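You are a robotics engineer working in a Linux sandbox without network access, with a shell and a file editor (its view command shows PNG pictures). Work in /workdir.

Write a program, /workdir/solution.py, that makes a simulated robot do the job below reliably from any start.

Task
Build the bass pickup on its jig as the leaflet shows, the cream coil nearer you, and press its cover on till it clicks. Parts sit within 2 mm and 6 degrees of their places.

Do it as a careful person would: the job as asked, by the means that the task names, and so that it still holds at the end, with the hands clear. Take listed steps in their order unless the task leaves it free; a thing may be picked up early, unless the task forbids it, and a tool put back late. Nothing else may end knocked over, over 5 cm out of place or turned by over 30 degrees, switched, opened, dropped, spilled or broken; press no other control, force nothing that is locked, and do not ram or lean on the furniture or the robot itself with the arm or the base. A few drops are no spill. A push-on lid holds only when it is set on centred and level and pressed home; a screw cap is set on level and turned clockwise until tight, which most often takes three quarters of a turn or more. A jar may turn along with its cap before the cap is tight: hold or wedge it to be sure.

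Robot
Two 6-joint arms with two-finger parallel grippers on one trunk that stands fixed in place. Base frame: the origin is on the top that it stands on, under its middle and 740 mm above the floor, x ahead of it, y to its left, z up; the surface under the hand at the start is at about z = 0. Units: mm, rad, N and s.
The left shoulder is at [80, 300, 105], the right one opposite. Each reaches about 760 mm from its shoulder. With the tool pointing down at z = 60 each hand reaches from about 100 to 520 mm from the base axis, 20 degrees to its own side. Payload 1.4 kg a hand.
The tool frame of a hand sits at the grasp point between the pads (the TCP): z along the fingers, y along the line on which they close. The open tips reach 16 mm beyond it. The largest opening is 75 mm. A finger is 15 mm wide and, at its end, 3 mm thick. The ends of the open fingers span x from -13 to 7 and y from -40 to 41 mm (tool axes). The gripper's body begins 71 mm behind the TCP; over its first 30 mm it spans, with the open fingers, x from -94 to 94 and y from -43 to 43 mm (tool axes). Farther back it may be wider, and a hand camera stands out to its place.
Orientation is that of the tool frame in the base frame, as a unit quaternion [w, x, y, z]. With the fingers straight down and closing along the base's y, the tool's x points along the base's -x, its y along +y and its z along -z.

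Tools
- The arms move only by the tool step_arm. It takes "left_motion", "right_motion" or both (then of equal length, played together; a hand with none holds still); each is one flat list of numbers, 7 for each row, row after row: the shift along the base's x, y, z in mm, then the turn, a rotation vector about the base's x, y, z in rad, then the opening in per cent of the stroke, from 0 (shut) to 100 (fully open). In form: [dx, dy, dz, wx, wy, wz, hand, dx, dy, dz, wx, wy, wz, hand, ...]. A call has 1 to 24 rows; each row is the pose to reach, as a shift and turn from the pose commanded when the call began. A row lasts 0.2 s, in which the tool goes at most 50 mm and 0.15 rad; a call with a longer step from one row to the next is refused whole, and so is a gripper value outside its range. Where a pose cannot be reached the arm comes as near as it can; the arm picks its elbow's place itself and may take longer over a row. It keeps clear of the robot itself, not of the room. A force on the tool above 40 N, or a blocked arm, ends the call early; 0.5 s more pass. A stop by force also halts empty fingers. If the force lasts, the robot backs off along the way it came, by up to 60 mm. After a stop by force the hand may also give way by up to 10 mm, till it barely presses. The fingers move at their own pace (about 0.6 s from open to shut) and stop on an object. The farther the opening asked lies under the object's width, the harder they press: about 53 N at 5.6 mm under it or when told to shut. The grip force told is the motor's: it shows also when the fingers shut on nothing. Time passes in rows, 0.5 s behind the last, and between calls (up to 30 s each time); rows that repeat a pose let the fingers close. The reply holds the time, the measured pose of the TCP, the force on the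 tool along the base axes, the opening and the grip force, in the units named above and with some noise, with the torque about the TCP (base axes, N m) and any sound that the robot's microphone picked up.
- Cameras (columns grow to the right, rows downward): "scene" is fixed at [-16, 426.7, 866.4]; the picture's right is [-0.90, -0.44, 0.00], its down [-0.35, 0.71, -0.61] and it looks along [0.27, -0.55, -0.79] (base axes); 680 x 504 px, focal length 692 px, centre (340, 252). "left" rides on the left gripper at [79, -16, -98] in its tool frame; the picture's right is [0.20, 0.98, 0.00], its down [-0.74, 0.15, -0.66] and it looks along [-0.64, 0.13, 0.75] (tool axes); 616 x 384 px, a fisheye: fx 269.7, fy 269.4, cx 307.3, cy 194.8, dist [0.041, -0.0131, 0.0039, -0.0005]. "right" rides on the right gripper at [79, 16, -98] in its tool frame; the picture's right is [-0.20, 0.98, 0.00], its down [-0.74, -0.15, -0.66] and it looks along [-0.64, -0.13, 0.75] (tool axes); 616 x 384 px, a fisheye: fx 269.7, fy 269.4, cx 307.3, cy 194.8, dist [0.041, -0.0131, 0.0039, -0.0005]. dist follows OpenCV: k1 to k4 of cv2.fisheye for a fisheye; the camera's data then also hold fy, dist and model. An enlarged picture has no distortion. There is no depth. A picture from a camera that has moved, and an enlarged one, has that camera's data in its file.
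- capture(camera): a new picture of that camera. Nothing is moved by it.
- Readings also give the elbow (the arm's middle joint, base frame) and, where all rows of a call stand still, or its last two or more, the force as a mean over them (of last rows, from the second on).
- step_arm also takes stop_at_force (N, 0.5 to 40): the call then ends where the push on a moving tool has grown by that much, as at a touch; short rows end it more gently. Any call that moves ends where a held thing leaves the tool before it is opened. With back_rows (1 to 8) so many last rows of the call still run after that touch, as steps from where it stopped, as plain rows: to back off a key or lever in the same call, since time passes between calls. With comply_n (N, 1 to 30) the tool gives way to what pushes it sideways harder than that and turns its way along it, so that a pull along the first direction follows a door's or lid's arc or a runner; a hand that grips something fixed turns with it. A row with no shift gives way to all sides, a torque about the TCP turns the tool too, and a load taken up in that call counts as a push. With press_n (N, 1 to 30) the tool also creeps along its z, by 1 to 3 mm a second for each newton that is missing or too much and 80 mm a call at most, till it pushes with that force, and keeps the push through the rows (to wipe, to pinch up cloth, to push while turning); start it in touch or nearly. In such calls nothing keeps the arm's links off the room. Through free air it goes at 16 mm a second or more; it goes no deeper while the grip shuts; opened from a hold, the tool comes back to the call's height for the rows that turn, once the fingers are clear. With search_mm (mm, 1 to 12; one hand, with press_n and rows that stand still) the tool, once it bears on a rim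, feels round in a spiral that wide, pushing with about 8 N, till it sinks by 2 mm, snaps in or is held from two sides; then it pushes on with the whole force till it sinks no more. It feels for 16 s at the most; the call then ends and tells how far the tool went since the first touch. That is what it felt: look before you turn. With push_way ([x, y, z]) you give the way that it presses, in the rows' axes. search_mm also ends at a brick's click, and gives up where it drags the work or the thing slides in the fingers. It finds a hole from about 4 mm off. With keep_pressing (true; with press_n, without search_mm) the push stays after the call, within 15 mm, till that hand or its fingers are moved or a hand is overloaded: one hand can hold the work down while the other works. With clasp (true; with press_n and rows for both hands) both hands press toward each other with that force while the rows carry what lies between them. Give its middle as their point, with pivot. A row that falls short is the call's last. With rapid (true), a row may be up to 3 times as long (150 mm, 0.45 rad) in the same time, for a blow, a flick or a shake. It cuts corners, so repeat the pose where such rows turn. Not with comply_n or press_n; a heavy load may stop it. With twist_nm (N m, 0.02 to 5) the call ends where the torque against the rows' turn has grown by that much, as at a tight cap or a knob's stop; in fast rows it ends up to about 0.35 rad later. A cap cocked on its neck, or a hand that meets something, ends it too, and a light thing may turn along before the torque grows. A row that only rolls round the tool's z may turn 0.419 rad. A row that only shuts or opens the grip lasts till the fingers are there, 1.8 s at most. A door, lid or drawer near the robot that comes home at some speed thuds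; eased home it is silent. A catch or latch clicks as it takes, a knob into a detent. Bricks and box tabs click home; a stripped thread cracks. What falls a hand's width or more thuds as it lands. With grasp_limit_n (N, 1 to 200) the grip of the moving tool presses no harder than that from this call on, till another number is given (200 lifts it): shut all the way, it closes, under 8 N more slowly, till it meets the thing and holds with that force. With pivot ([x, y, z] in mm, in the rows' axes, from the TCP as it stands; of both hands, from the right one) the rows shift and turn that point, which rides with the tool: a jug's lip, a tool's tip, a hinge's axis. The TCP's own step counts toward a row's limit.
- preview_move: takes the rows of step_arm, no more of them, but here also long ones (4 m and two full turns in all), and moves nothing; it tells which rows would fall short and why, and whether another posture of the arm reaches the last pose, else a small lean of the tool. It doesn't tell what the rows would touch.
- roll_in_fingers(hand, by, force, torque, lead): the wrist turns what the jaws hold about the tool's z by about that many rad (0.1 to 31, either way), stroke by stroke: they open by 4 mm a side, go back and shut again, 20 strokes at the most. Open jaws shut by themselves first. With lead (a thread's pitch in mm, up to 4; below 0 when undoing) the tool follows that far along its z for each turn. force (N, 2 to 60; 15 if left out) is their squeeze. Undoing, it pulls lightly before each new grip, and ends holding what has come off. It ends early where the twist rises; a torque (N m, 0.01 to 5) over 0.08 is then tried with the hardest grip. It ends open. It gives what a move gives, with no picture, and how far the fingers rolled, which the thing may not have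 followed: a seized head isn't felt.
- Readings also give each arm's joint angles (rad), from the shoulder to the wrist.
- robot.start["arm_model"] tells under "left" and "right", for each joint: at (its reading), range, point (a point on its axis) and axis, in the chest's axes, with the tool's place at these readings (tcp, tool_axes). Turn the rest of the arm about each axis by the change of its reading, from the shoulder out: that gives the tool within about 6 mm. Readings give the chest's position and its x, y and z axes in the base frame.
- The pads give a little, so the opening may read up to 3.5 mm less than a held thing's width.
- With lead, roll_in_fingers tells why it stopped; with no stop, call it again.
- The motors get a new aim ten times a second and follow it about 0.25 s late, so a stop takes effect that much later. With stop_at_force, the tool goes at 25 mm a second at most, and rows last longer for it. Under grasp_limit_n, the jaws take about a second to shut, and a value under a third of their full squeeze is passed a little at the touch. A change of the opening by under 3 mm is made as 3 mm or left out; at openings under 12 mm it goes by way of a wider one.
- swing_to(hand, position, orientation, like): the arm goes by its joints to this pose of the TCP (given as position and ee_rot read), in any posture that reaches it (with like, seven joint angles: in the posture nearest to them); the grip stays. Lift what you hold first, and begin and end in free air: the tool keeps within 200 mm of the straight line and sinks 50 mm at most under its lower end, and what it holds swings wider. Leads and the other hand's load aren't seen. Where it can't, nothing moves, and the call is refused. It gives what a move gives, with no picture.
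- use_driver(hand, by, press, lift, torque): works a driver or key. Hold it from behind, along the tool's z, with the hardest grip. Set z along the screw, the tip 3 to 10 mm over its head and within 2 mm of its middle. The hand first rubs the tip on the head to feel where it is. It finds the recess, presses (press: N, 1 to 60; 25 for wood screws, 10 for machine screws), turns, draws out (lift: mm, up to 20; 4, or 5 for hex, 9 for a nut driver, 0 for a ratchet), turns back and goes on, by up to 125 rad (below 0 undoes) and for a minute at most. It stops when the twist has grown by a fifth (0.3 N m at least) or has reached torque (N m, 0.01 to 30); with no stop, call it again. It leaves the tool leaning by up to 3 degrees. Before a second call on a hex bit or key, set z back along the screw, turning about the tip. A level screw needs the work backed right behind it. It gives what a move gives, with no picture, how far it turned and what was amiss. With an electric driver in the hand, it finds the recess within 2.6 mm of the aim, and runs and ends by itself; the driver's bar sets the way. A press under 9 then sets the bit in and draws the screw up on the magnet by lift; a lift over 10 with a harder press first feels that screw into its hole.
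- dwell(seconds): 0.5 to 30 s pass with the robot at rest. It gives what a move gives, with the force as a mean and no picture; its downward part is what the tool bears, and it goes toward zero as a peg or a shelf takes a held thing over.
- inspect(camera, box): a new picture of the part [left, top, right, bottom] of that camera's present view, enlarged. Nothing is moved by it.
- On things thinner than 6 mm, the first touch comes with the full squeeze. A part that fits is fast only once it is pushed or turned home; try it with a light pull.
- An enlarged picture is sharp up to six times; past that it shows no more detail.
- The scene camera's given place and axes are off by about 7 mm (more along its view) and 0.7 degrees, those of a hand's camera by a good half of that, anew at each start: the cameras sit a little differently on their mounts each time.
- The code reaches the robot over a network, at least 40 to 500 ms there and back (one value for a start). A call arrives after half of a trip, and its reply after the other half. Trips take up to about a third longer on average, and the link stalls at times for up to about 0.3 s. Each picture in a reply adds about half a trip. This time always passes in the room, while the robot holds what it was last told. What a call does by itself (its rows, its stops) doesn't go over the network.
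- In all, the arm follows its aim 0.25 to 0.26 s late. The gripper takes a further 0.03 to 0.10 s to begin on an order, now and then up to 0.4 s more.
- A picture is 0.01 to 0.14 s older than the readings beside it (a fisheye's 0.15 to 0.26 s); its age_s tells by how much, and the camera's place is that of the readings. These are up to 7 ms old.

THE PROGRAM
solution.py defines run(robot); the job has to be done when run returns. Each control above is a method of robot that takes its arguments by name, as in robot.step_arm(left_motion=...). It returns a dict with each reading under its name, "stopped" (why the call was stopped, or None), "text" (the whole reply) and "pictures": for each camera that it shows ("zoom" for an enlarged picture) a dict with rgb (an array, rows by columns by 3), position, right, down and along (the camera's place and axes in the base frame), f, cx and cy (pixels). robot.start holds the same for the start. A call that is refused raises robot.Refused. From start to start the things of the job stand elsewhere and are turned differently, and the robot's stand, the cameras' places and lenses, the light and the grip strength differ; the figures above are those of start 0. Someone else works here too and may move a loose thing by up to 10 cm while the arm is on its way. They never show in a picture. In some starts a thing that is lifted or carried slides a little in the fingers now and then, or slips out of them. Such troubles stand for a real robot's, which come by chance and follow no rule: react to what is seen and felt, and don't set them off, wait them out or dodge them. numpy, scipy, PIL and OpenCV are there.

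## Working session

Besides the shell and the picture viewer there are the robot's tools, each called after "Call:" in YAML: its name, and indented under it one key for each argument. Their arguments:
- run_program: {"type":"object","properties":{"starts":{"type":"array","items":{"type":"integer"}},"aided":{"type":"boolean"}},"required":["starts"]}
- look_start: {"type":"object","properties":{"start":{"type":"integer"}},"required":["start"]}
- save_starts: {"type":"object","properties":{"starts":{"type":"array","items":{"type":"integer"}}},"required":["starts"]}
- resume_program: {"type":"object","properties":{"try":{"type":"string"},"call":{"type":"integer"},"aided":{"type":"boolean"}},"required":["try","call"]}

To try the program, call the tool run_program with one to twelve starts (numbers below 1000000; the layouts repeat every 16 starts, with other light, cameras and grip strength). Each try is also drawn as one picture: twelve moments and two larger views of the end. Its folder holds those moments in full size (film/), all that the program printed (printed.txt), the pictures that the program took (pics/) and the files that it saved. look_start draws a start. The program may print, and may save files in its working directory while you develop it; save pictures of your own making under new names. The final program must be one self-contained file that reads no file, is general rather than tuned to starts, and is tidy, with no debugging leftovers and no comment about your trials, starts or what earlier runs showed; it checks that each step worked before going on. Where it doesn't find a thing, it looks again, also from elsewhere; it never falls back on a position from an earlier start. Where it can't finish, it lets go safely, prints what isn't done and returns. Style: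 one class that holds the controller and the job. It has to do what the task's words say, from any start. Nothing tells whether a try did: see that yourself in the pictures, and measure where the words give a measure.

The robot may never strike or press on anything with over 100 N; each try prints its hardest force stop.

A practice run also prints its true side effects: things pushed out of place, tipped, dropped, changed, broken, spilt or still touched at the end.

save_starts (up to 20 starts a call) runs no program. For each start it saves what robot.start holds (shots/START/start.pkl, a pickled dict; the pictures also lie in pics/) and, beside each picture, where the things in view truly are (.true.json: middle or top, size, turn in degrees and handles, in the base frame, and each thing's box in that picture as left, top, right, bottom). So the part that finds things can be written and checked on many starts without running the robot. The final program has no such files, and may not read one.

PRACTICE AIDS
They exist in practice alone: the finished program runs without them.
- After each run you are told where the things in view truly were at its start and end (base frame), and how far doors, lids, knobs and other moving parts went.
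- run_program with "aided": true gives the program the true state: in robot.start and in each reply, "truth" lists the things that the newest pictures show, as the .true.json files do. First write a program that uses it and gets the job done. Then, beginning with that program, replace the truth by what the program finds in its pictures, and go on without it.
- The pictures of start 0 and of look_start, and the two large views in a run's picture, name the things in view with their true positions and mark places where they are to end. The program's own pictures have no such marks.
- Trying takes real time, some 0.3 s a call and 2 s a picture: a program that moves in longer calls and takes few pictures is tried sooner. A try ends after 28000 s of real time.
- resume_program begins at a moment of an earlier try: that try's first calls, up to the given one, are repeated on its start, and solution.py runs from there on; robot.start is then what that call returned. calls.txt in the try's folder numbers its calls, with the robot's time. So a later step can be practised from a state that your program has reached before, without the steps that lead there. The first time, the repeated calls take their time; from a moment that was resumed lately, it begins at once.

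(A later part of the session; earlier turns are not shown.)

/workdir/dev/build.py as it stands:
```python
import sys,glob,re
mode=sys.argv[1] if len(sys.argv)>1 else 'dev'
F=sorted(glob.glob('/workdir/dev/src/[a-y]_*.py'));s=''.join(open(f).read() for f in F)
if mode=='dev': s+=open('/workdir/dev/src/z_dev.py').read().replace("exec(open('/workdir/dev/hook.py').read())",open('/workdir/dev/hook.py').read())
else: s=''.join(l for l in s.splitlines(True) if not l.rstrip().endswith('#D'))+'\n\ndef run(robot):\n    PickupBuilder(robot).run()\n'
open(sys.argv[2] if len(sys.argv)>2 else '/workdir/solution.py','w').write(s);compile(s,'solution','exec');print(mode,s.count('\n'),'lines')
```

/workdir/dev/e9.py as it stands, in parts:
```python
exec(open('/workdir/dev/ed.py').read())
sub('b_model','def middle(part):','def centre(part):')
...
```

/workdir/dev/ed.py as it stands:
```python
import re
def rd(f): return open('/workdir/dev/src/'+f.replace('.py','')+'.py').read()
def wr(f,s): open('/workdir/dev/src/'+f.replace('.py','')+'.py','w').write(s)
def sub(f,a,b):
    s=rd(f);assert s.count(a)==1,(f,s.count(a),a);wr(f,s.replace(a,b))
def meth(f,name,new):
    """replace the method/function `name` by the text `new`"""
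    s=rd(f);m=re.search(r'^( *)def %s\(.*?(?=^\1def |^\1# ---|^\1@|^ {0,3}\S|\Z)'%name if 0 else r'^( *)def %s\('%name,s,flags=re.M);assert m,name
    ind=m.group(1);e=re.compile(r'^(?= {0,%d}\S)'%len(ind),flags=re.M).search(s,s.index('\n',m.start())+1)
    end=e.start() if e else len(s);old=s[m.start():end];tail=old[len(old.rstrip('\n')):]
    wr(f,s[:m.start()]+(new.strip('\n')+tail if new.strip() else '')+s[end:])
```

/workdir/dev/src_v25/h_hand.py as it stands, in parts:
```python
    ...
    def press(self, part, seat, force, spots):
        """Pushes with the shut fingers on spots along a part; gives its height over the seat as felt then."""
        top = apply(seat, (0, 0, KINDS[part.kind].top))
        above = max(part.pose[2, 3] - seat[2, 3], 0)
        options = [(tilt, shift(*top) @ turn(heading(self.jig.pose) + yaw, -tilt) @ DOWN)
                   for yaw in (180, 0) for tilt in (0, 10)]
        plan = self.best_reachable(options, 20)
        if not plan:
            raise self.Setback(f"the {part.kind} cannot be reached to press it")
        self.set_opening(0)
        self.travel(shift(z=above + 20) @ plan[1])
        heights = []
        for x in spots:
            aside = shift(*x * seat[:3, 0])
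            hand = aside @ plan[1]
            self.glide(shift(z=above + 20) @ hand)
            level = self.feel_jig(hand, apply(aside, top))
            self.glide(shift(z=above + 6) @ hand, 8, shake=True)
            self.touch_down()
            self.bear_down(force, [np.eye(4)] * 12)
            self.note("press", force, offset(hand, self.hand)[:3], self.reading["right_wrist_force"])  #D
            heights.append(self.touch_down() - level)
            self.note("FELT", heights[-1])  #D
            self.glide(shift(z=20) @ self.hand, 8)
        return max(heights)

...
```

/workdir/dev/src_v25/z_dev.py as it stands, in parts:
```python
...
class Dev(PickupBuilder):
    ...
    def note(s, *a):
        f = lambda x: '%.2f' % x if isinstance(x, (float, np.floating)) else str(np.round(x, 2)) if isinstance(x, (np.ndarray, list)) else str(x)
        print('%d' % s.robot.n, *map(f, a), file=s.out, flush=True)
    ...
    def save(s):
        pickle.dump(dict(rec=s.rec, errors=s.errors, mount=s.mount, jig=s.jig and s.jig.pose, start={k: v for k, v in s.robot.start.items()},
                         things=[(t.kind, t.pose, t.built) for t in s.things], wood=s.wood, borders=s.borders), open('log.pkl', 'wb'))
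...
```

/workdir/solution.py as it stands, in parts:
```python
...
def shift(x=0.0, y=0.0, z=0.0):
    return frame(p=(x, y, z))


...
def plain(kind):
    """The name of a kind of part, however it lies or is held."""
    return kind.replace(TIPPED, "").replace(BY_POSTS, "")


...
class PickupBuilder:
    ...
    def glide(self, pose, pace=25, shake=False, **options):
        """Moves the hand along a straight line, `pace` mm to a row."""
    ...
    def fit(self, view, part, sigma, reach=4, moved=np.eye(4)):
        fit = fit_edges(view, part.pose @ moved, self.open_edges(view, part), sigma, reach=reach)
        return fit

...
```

View /workdir/v/s.png

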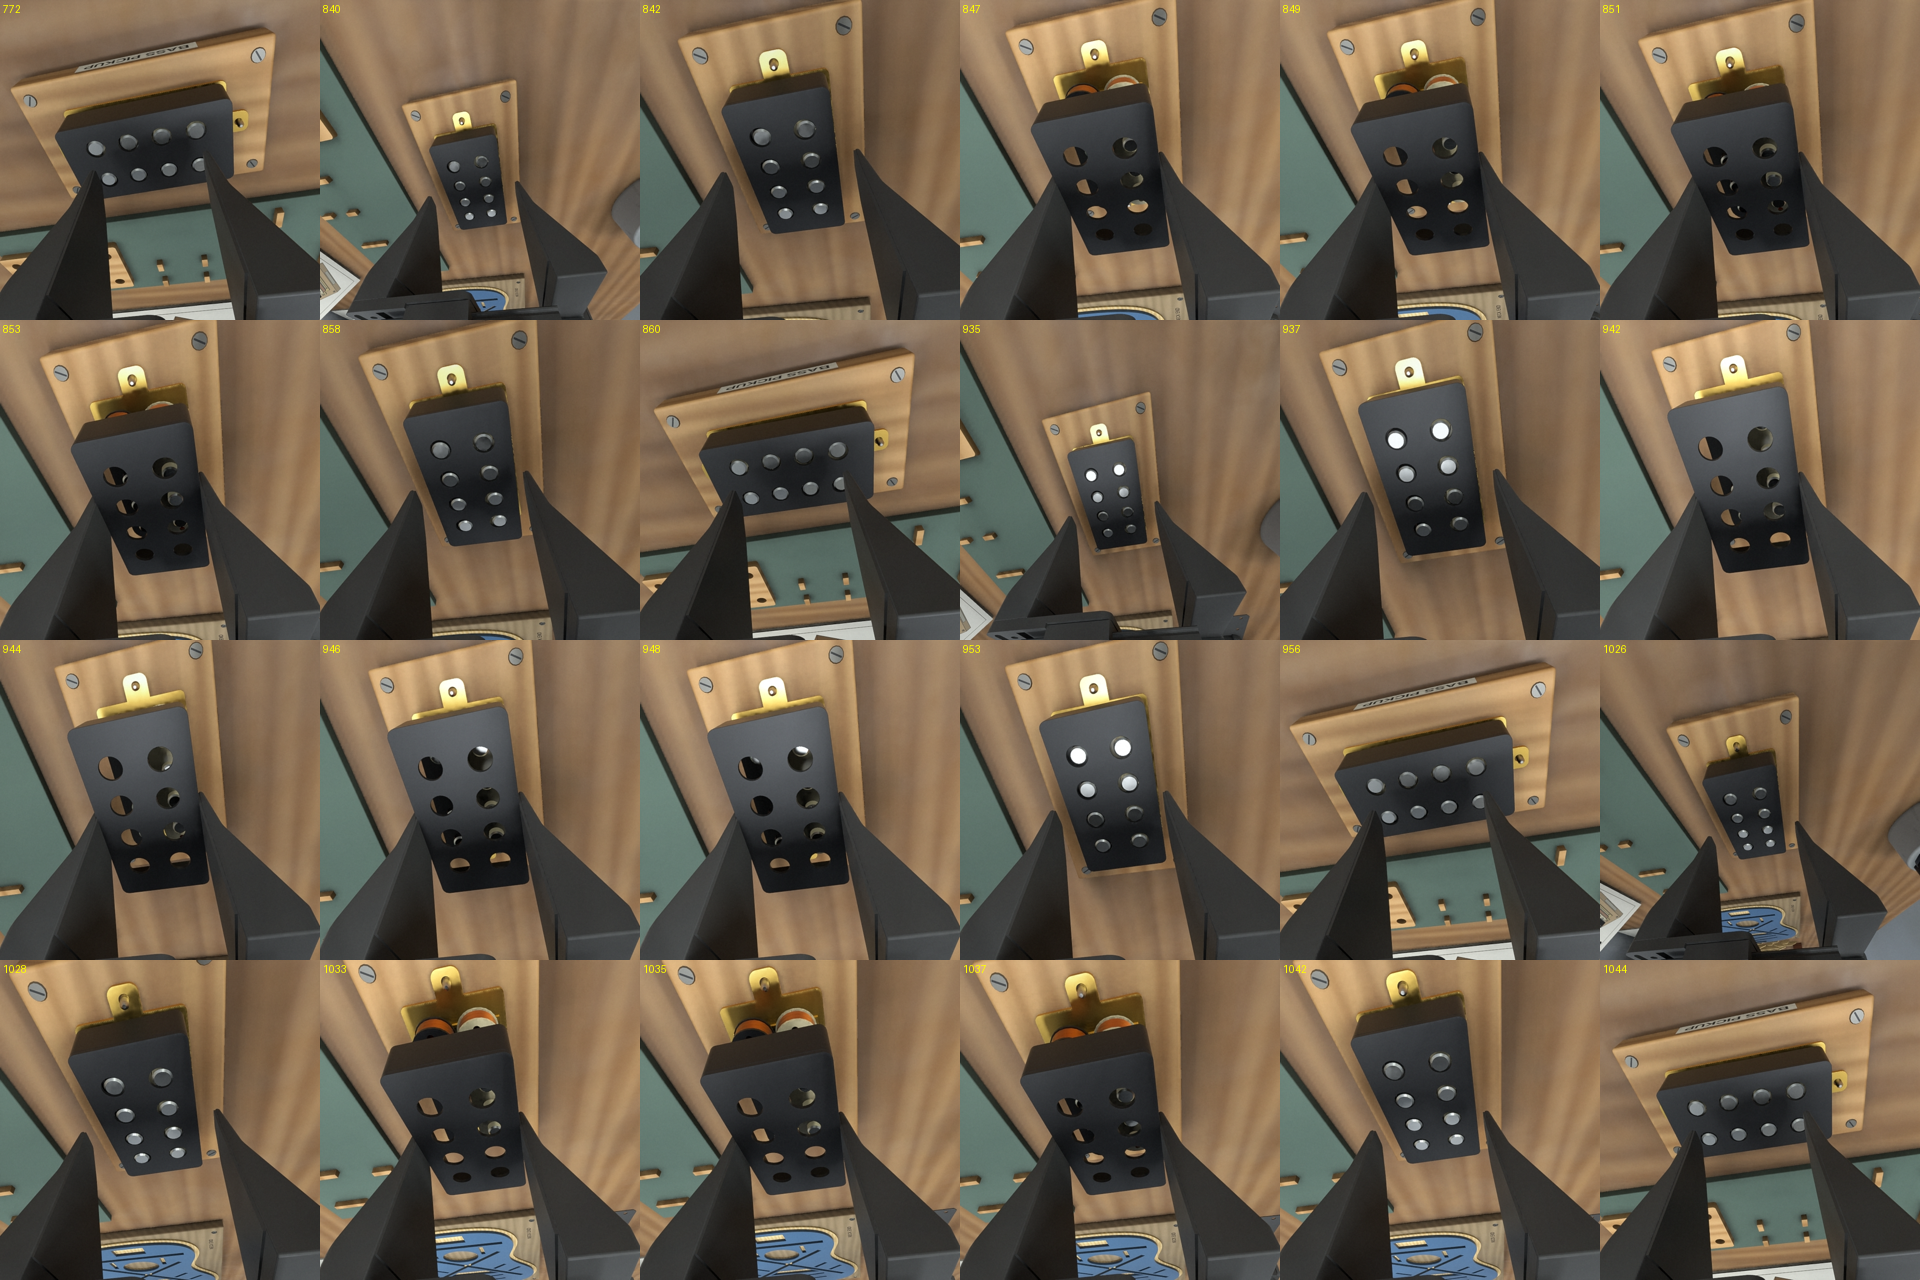

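```bash
cd /workdir && for f in runs/03[0-9]_*/notes.txt runs/04*/notes.txt; do n=$(grep -c "press 30" $f); [ "$n" -gt 0 ] && echo "$(echo $f|cut -d/ -f2) n=$n $(grep 'press 30\|FELT' $f | tail -$((2*n>8?8:2*n)) | cut -d' ' -f2- | sed 's/press 30//' | tr -s ' ' | tr '\n' '|' | cut -c1-260)"; done | tail -42; f=$(ls runs/036_start180/notes.txt); tail -12 $f | cut -c1-250
```

```text
030_start132 n=1  [2.53 1.88 6.54] [-1.8 3.9 29.8]|FELT -0.57|
030_start137 n=2  [3.75 1.15 5.77] [-2.8 2.3 30. ]|FELT 0.52| [1.47 2.21 6.48] [-2.3 3. 28.7]|FELT -0.54|
030_start156 n=1  [1.76 1.13 5.91] [-1. 4.1 32.2]|FELT 0.06|
033_start170 n=1  [2.72 2.64 6.2 ] [-1.9 4.9 31.2]|FELT -0.55|
035_start176 n=1  [2.37 3.24 5.96] [-2.5 2.4 29.1]|FELT -0.46|
035_start179 n=2  [3.22 1.4 5.77] [-1.1 3.5 28.7]|FELT 1.59| [1.82 1.48 6.24] [-1.3 3.5 29.3]|FELT 0.22|
035_start181 n=1  [4.09 2.35 6.17] [-1.6 5.1 30.2]|FELT -0.46|
035_start183 n=1  [2.7 0.97 6.48] [-1.3 4.2 30.7]|FELT -0.33|
035_start189 n=1  [2.61 1.27 6.48] [-2.4 4.2 29.8]|FELT -0.40|
035_start191 n=1  [5.53 1.37 4.87] [-2. 5.5 30.4]|FELT 0.66|
036_start177 n=1  [4.59 3.65 6.11] [-1.7 4. 31. ]|FELT -0.36|
036_start178 n=1  [3.64 3.31 6.07] [-1.8 4.2 30.3]|FELT -0.24|
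036_start180 n=1  [2.8 2.27 5.63] [-1.3 3.4 29.6]|FELT -0.72|
036_start182 n=3  [1.75 2.49 4.62] [-1.1 3.9 30.8]|FELT 1.13| [2.41 2.01 5.03] [-1.8 5.4 29.9]|FELT 0.95| [4.21 4.05 5.68] [-1.3 6.3 31. ]|FELT -0.09|
036_start184 n=5  [3.31 3.08 5.23] [-1.6 4. 30.7]|FELT 0.94| [2.85 3.88 4.62] [-0.6 3.9 31.4]|FELT 1.27| [3.46 1.97 4.62] [-2.2 3.9 29.8]|FELT 1.63| [1.81 1.88 6.45] [-3.4 4.5 31.1]|FELT -0.43|
036_start185 n=3  [ 2.78 -5.16 6.41] [ 0.1 4.4 29.6]|FELT 0.50| [2.5 1.83 6.2 ] [-1.5 4.4 30.7]|FELT 0.78| [3.06 1.59 6.58] [-1.1 4.1 29.2]|FELT -0.35|
036_start186 n=1  [4.64 2.82 6.04] [-4.3 4.3 29.2]|FELT -0.18|
036_start187 n=1  [2.48 0.84 5.67] [-3.1 3.2 30.8]|FELT -0.81|
036_start188 n=1  [1.96 1.89 5.55] [-1.3 3.3 29.7]|FELT -0.20|
036_start190 n=1  [2.86 2.11 5.44] [-2. 4.1 30.8]|FELT -0.23|
037_start40 n=2  [ 3.6 -5.72 6.16] [-2.1 4.2 30.4]|FELT 0.65| [1.52 1.67 6.87] [-3.2 4.8 31. ]|FELT -0.68|
037_start42 n=2  [3.9 3.23 5.29] [-1.8 4.6 29.4]|FELT 0.88| [2.72 2.83 6.39] [-1.9 5. 30.8]|FELT -0.67|
038_start33 n=1  [3.58 1.25 6.17] [-2.5 3.8 30.4]|FELT -1.12|
508 aim [-0.67 -0.08 25.3  -0.13  0.03 -0.04] 0.64
510 at [-0.79 -0.1   2.34 -0.2   0.11  0.61] [0.7 0.5 6.3]
510 HEIGHT 2.35 8 [0.7 0.5 6.3]
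516 SEAT [0.42 0.19 2.03 0.09 0.37 0.94] 0.99 2.39 [0.97 0.95 0.22 0.2 ]
523   touch 1 18.08 [0.1 1.7 5.5]
523 jig 0.38
529   touch 2 43.19 [-0.6 -0.2  4.1]
530 press 30 [2.8  2.27 5.63] [-1.3  3.4 29.6]
531 !! None heard: snap
532   touch 1 41.51 [-1.6  0.   4.6]
532 FELT -0.72
534 END t 1175.40
```

```bash
cd /workdir && grep -h '!!' runs/0[34]*/notes.txt | cut -d' ' -f2- | sed 's/[0-9.]\+/N/g' | cut -c1-210 | sort | uniq -c | sort -rn | head -14
python3 - <<'E'
exec(open('/workdir/dev/ed.py').read())
sub('h_hand','''            self.note("press", force,''','''            if part.kind == "cover" and not self.clicked:  # its catch may take more than a steady push gives
                self.glide(shift(z=-8) @ self.hand, 0.4, stop_at_force=6)
            self.note("press", force,''')
E
python3 dev/build.py final && diff dev/final_v25.py solution.py; awk 'length>120' solution.py; cp solution.py dev/final_v26.py; cp -r dev/src dev/src_v26
```

```text
    349 !! None stops so far: N, the hardest at N N
     98 !! stopped in row N (right hand): the force on the tool changed by as much as was asked; the commanded pose now lies on the row's line, as far along as the tool got stopped in row N (right hand): the force on t
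     61 !! None the right tool went since the first touch: [N, -N, N]
     54 !! stopped in row N (right hand): it sank and bears again, or is held from two sides; the commanded pose is now the measured one the right tool went since the first touch: [N, N, -N] / stopped in row N (right h
     33 !! None right hand out of reach, approached as far as the arm can: row N (row N: joint N at its end (N is at the shoulder); short by N mm and N rad)
     27 !! stopped in row N (right hand): it sank and bears again, or is held from two sides; the commanded pose is now the measured one the right tool went since the first touch: [N, -N, -N] / stopped in row N (right 
     25 !! None right hand out of reach, approached as far as the arm can: row N (row N: the arm would meet the robot's body; short by N mm and N rad)
     24 !! None the right tool went since the first touch: [-N, -N, N]
     22 !! None heard: snap
     17 !! stopped in row N (right hand): the held thing left the tool; the commanded pose is now the measured one stopped in row N (right hand): the held thing left the tool; the commanded pose is now the measured one
     17 !! None the right tool went since the first touch: [N, -N, -N]
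     12 !! None the right tool went since the first touch: [-N, -N, -N]
     10 !! stopped in row N (right hand): it sank and bears again, or is held from two sides; the commanded pose is now the measured one the right tool went since the first touch: [-N, N, -N] / stopped in row N (right 
      7 !! stopped in row N (right hand): it sank and bears again, or is held from two sides; the commanded pose is now the measured one the right tool went since the first touch: [-N, -N, -N] / stopped in row N (right
final 1989 lines
568a569,578
> def fit_widely(view, pose, edges, sigma, leeway):
>     """Fits a model from many starts up to `leeway` mm off, and lets the best of them settle."""
>     moves = product((0, -leeway, leeway), (0, -leeway / 2, leeway / 2), np.linspace(-leeway, leeway, 5))
>     fits = [fit_edges(view, pose @ shift(*move), edges, sigma, reach=9) for move in moves]
>     for count in (8, 3):
>         best = sorted(fits, key=lambda fit: -fit.share)[:count]
>         fits = best + [fit_edges(view, fit.pose, edges, sigma, reach=6) for fit in best]
>     return max(fits, key=lambda fit: fit.share - 0.003 * norm(offset(pose, fit.pose)[:3]))
> 
> 
1175,1176c1185,1186
<                 hits += [(np.sqrt(score) * fit.share ** 3, fit.pose) for fit in fits]
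<         for rating, pose in sorted(hits, key=lambda hit: -hit[0])[:40 if thorough else 12]:
---
>                 hits += [(np.sqrt(score) * fit.share ** 3, score, fit.pose) for fit in fits]
>         for rating, score, pose in sorted(hits, key=lambda hit: -hit[0])[:40 if thorough else 12]:
1179c1189,1192
<                 shares = self.locate(part, views, sigma / 2, 4)
---
>                 for _ in range(4 if kind == "plate" else 1):  # the plate may lean far from its first fit
>                     shares = self.locate(part, views, sigma / 2, 4)
>                 if kind == "plate":
>                     rating = max(rating, np.sqrt(score) * sorted(shares + [0, 0])[-2] ** 3)
1367a1381,1383
>         if fit.share < 0.85 and part.kind.startswith("plate"):
>             other = fit_widely(view, part.pose, edges, sigma, 12 if rough else 4)
>             fit = other if other.share > fit.share + 0.05 else fit
1839a1856,1857
>             if part.kind == "cover" and not self.clicked:  # its catch may take more than a steady push gives
>                 self.glide(shift(z=-8) @ self.hand, 0.4, stop_at_force=6)
```

```bash
cd /workdir && python3 - <<'E'
exec(open('/workdir/dev/ed.py').read())
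sub('f_find','''if fit.share < 0.85 and part.kind.startswith("plate"):''','''if fit.share < 0.85 and plain(part.kind) == "plate" and not felt:''')
E
python3 dev/build.py final && SRC=/workdir/solution.py python3 dev/rp4.py | tail -1; cp solution.py dev/final_v26.py; rm -rf dev/src_v26; cp -r dev/src dev/src_v26; grep -n "#D\|note(\|truth\|open(" solution.py
```

```text
final 1989 lines
0.8748043818466353 [439.83  82.4   14.07] h106 lean9.5 [438.52  83.96  15.08] h106 lean9.5
```

Call:
run_program:
  starts: [228,229,232,233]

```text
start 228: the program ran to its end; ended at 2282 s after 1030 calls; force stops 0; side effects: none; picture: runs/051_start228/film.png
truly, at the start (base frame, mm): base plate middle [439.0, 87.0, 19.0], turned -74.0 degrees; bar magnet middle [374.0, 36.0, 18.0], turned -90.0 degrees; maple spacer middle [463.0, -82.0, 18.0], turned -90.0 degrees; maple spacer middle [429.0, -82.0, 18.0], turned -90.0 degrees; cream coil middle [310.0, 70.0, 7.0], turned -64.0 degrees; black coil middle [148.0, -152.0, 7.0], turned 155.0 degrees; pole piece middle [419.0, -321.0, 12.0], turned 144.0 degrees; pole piece middle [492.0, -205.0, 12.0], turned 48.0 degrees; pole piece middle [227.0, -165.0, 12.0], turned 113.0 degrees; pole piece middle [519.0, -84.0, 12.0], turned -98.0 degrees; pole piece middle [238.0, 115.0, 12.0], turned -165.0 degrees; pole piece middle [246.0, -194.0, 12.0], turned 92.0 degrees; pole piece middle [262.0, -239.0, 12.0], turned -148.0 degrees; pole piece middle [280.0, -285.0, 12.0], turned -92.0 degrees; pickup cover middle [208.0, -270.0, 11.0], turned -83.0 degrees; guitar polish bottle middle [399.0, -418.0, 45.0], turned -90.0 degrees
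truly, at the end (base frame, mm): base plate middle [267.0, -82.0, 25.0], turned -90.0 degrees; bar magnet middle [267.0, -82.0, 23.0], turned -90.0 degrees; maple spacer middle [248.0, -82.0, 23.0], turned -90.0 degrees; maple spacer middle [287.0, -82.0, 23.0], turned -90.0 degrees; cream coil middle [256.0, -82.0, 32.0], turned -90.0 degrees; black coil middle [279.0, -83.0, 32.0], turned -90.0 degrees; pole piece middle [279.0, -92.0, 32.0], turned 144.0 degrees; pole piece middle [256.0, -111.0, 32.0], turned -41.0 degrees; pole piece middle [279.0, -54.0, 32.0], turned 35.0 degrees; pole piece middle [256.0, -73.0, 32.0], turned -24.0 degrees; pole piece middle [256.0, -92.0, 32.0], turned -2.0 degrees; pole piece middle [279.0, -73.0, 32.0], turned 15.0 degrees; pole piece middle [279.0, -111.0, 32.0], turned -166.0 degrees; pole piece middle [256.0, -54.0, 32.0], turned -94.0 degrees; pickup cover middle [267.0, -82.0, 31.0], turned -90.0 degrees; pickup parts board middle [417.0, -82.0, 8.0], turned -90.0 degrees
Trying again: the fingers did not close on the plate.
Trying again: the fingers did not close on the plate.
Trying again: the fingers did not close on the plate with its posts for a handle.
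Trying again: the spacer is not home.
Trying again: the cover is not home.
Trying again: the cover is not home.
The pickup is built and its cover has clicked home.

start 229: the program ran to its end; ended at 1217 s after 675 calls; force stops 0; side effects: none; picture: runs/051_start229/film.png
truly, at the start (base frame, mm): base plate middle [482.0, 85.0, 21.0], turned -111.0 degrees; bar magnet middle [392.0, 0.0, 18.0], turned -86.0 degrees; maple spacer middle [489.0, -110.0, 18.0], turned -86.0 degrees; maple spacer middle [455.0, -113.0, 18.0], turned -86.0 degrees; cream coil middle [261.0, 51.0, 7.0], turned -99.0 degrees; black coil middle [153.0, 68.0, 7.0], turned 38.0 degrees; pole piece middle [278.0, -279.0, 12.0], turned 138.0 degrees; pole piece middle [197.0, -41.0, 12.0], turned -28.0 degrees; pole piece middle [282.0, -331.0, 12.0], turned -164.0 degrees; pole piece middle [297.0, -21.0, 12.0], turned 51.0 degrees; pole piece middle [240.0, -236.0, 12.0], turned -74.0 degrees; pole piece middle [135.0, -14.0, 12.0], turned -101.0 degrees; pole piece middle [406.0, -125.0, 20.0], turned -88.0 degrees; pole piece middle [362.0, -372.0, 12.0], turned -153.0 degrees; pickup cover middle [187.0, -326.0, 11.0], turned -133.0 degrees; guitar polish bottle middle [399.0, -468.0, 45.0], turned -90.0 degrees
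truly, at the end (base frame, mm): base plate middle [267.0, -132.0, 25.0], turned -90.0 degrees; bar magnet middle [267.0, -132.0, 23.0], turned -90.0 degrees; maple spacer middle [248.0, -131.0, 23.0], turned -90.0 degrees; maple spacer middle [286.0, -132.0, 23.0], turned -90.0 degrees; cream coil middle [256.0, -132.0, 32.0], turned -90.0 degrees; black coil middle [279.0, -132.0, 32.0], turned 90.0 degrees; pole piece middle [278.0, -141.0, 32.0], turned 77.0 degrees; pole piece middle [256.0, -103.0, 32.0], turned -178.0 degrees; pole piece middle [256.0, -122.0, 32.0], turned -148.0 degrees; pole piece middle [279.0, -160.0, 32.0], turned -38.0 degrees; pole piece middle [279.0, -122.0, 32.0], turned 16.0 degrees; pole piece middle [256.0, -160.0, 32.0], turned -165.0 degrees; pole piece middle [256.0, -141.0, 32.0], turned -88.0 degrees; pole piece middle [279.0, -103.0, 32.0], turned 146.0 degrees; pickup cover middle [267.0, -132.0, 31.0], turned -90.0 degrees; pickup parts board middle [444.0, -114.0, 8.0], turned -86.0 degrees
Trying again: the plate does not go into its seat.
Trying again: the spacer is not home.
The pickup is built and its cover has clicked home.

start 232: the program ran to its end; ended at 1034 s after 542 calls; force stops 0; side effects: none; picture: runs/051_start232/film.png
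truly, at the start (base frame, mm): base plate middle [150.0, 15.0, 7.0], turned -56.0 degrees; bar magnet middle [374.0, -14.0, 18.0], turned -90.0 degrees; maple spacer middle [463.0, -132.0, 18.0], turned -90.0 degrees; maple spacer middle [429.0, -132.0, 18.0], turned -90.0 degrees; cream coil middle [241.0, 28.0, 7.0], turned -33.0 degrees; black coil middle [175.0, -79.0, 7.0], turned 29.0 degrees; pole piece middle [175.0, -140.0, 12.0], turned -127.0 degrees; pole piece middle [502.0, -302.0, 12.0], turned 126.0 degrees; pole piece middle [246.0, -267.0, 12.0], turned -49.0 degrees; pole piece middle [495.0, -80.0, 12.0], turned 32.0 degrees; pole piece middle [325.0, -245.0, 12.0], turned 10.0 degrees; pole piece middle [482.0, 73.0, 12.0], turned 46.0 degrees; pole piece middle [489.0, -21.0, 12.0], turned 100.0 degrees; pole piece middle [134.0, -207.0, 12.0], turned 131.0 degrees; pickup cover middle [187.0, -340.0, 11.0], turned 174.0 degrees; guitar polish bottle middle [399.0, -468.0, 45.0], turned -90.0 degrees
truly, at the end (base frame, mm): base plate middle [267.0, -132.0, 25.0], turned -90.0 degrees; bar magnet middle [267.0, -131.0, 23.0], turned -90.0 degrees; maple spacer middle [248.0, -132.0, 23.0], turned 90.0 degrees; maple spacer middle [287.0, -132.0, 23.0], turned -90.0 degrees; cream coil middle [256.0, -132.0, 32.0], turned 90.0 degrees; black coil middle [279.0, -132.0, 32.0], turned 90.0 degrees; pole piece middle [279.0, -103.0, 32.0], turned 67.0 degrees; pole piece middle [256.0, -161.0, 32.0], turned -145.0 degrees; pole piece middle [279.0, -122.0, 32.0], turned -52.0 degrees; pole piece middle [256.0, -122.0, 32.0], turned -101.0 degrees; pole piece middle [279.0, -160.0, 32.0], turned 11.0 degrees; pole piece middle [256.0,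 -141.0, 32.0], turned 44.0 degrees; pole piece middle [256.0, -104.0, 32.0], turned 120.0 degrees; pole piece middle [279.0, -141.0, 32.0], turned 126.0 degrees; pickup cover middle [267.0, -132.0, 31.0], turned -90.0 degrees; pickup parts board middle [417.0, -132.0, 8.0], turned -90.0 degrees
The pickup is built and its cover has clicked home.

start 233: the program ran to its end; ended at 1284 s after 593 calls; force stops 0; side effects: none; picture: runs/051_start233/film.png
truly, at the start (base frame, mm): base plate middle [177.0, 62.0, 20.0], turned 163.0 degrees; bar magnet middle [374.0, 36.0, 18.0], turned -90.0 degrees; maple spacer middle [463.0, -82.0, 18.0], turned -90.0 degrees; maple spacer middle [429.0, -82.0, 18.0], turned -90.0 degrees; cream coil middle [277.0, 77.0, 7.0], turned -121.0 degrees; black coil middle [161.0, 38.0, 7.0], turned -106.0 degrees; pole piece middle [493.0, -265.0, 5.0], turned -90.0 degrees; pole piece middle [206.0, -229.0, 12.0], turned -7.0 degrees; pole piece middle [335.0, -22.0, 12.0], turned -157.0 degrees; pole piece middle [248.0, -232.0, 12.0], turned -33.0 degrees; pole piece middle [215.0, -68.0, 12.0], turned 169.0 degrees; pole piece middle [364.0, -308.0, 12.0], turned 135.0 degrees; pole piece middle [301.0, -187.0, 12.0], turned 62.0 degrees; pole piece middle [506.0, 68.0, 12.0], turned -108.0 degrees; pickup cover middle [125.0, -120.0, 11.0], turned -140.0 degrees; guitar polish bottle middle [399.0, -418.0, 45.0], turned -90.0 degrees
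truly, at the end (base frame, mm): base plate middle [267.0, -82.0, 25.0], turned 90.0 degrees; bar magnet middle [267.0, -82.0, 23.0], turned -90.0 degrees; maple spacer middle [286.0, -83.0, 23.0], turned -90.0 degrees; maple spacer middle [247.0, -82.0, 23.0], turned -90.0 degrees; cream coil middle [255.0, -82.0, 32.0], turned -90.0 degrees; black coil middle [278.0, -83.0, 32.0], turned -90.0 degrees; pole piece middle [255.0, -111.0, 32.0], turned 124.0 degrees; pole piece middle [278.0, -92.0, 32.0], turned -144.0 degrees; pole piece middle [278.0, -54.0, 32.0], turned -158.0 degrees; pole piece middle [255.0, -54.0, 32.0], turned 77.0 degrees; pole piece middle [278.0, -73.0, 32.0], turned 169.0 degrees; pole piece middle [278.0, -111.0, 32.0], turned 60.0 degrees; pole piece middle [255.0, -73.0, 32.0], turned -44.0 degrees; pole piece middle [255.0, -92.0, 32.0], turned -61.0 degrees; pickup cover middle [267.0, -82.0, 31.0], turned -90.0 degrees; pickup parts board middle [416.0, -82.0, 8.0], turned -90.0 degrees
The pickup is built and its cover has clicked home.
```

```bash
cd /workdir && cmp solution.py runs/051_start228/solution.py && echo same && awk 'length>120' solution.py | wc -l && grep -c "^class " solution.py && python3 - <<'E'
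from PIL import Image
s=Image.new('RGB',(1280,1600))
for k,n in enumerate((228,229,232,233)):
    s.paste(Image.open(f'/workdir/runs/051_start{n}/film.png').convert('RGB').crop((0,600,1280,1000)),(0,k*400))
s.save('/workdir/v/s.png')
E
```

```text
same
0
1
```

View /workdir/v/s.png

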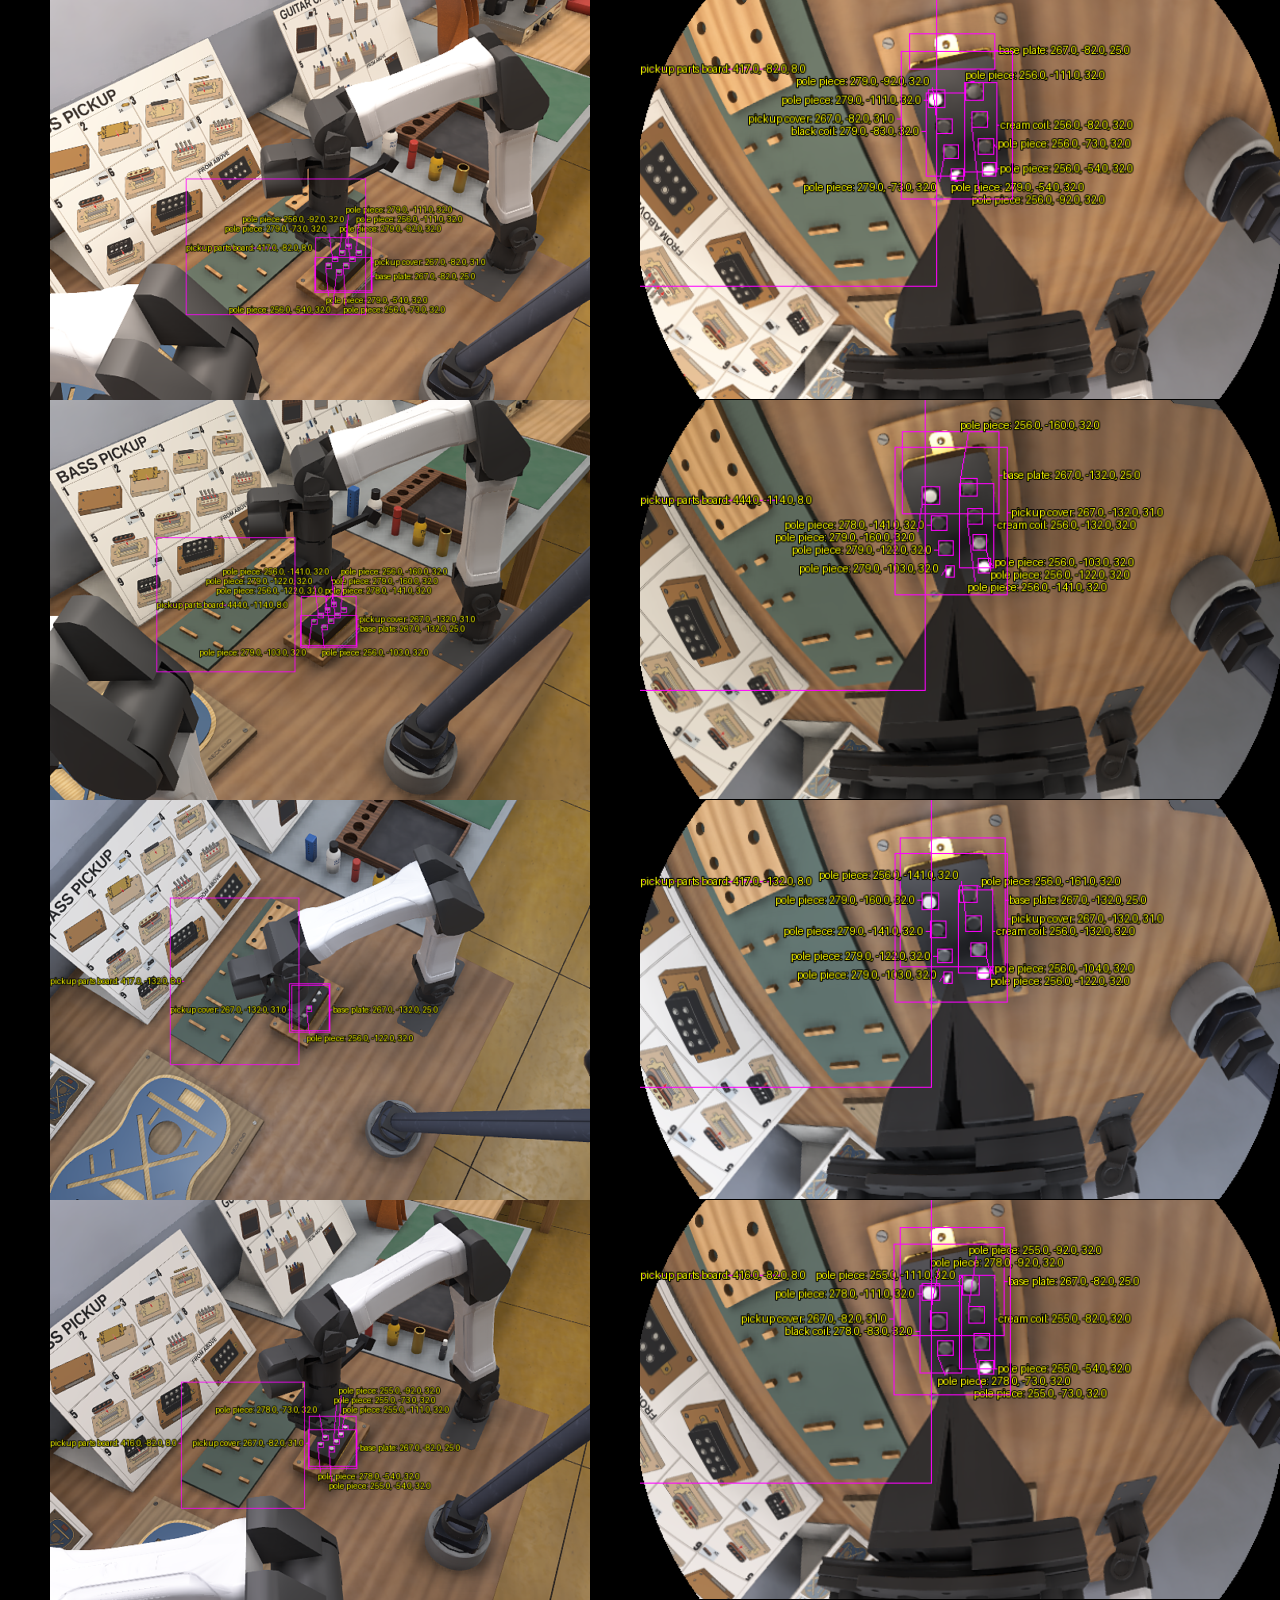

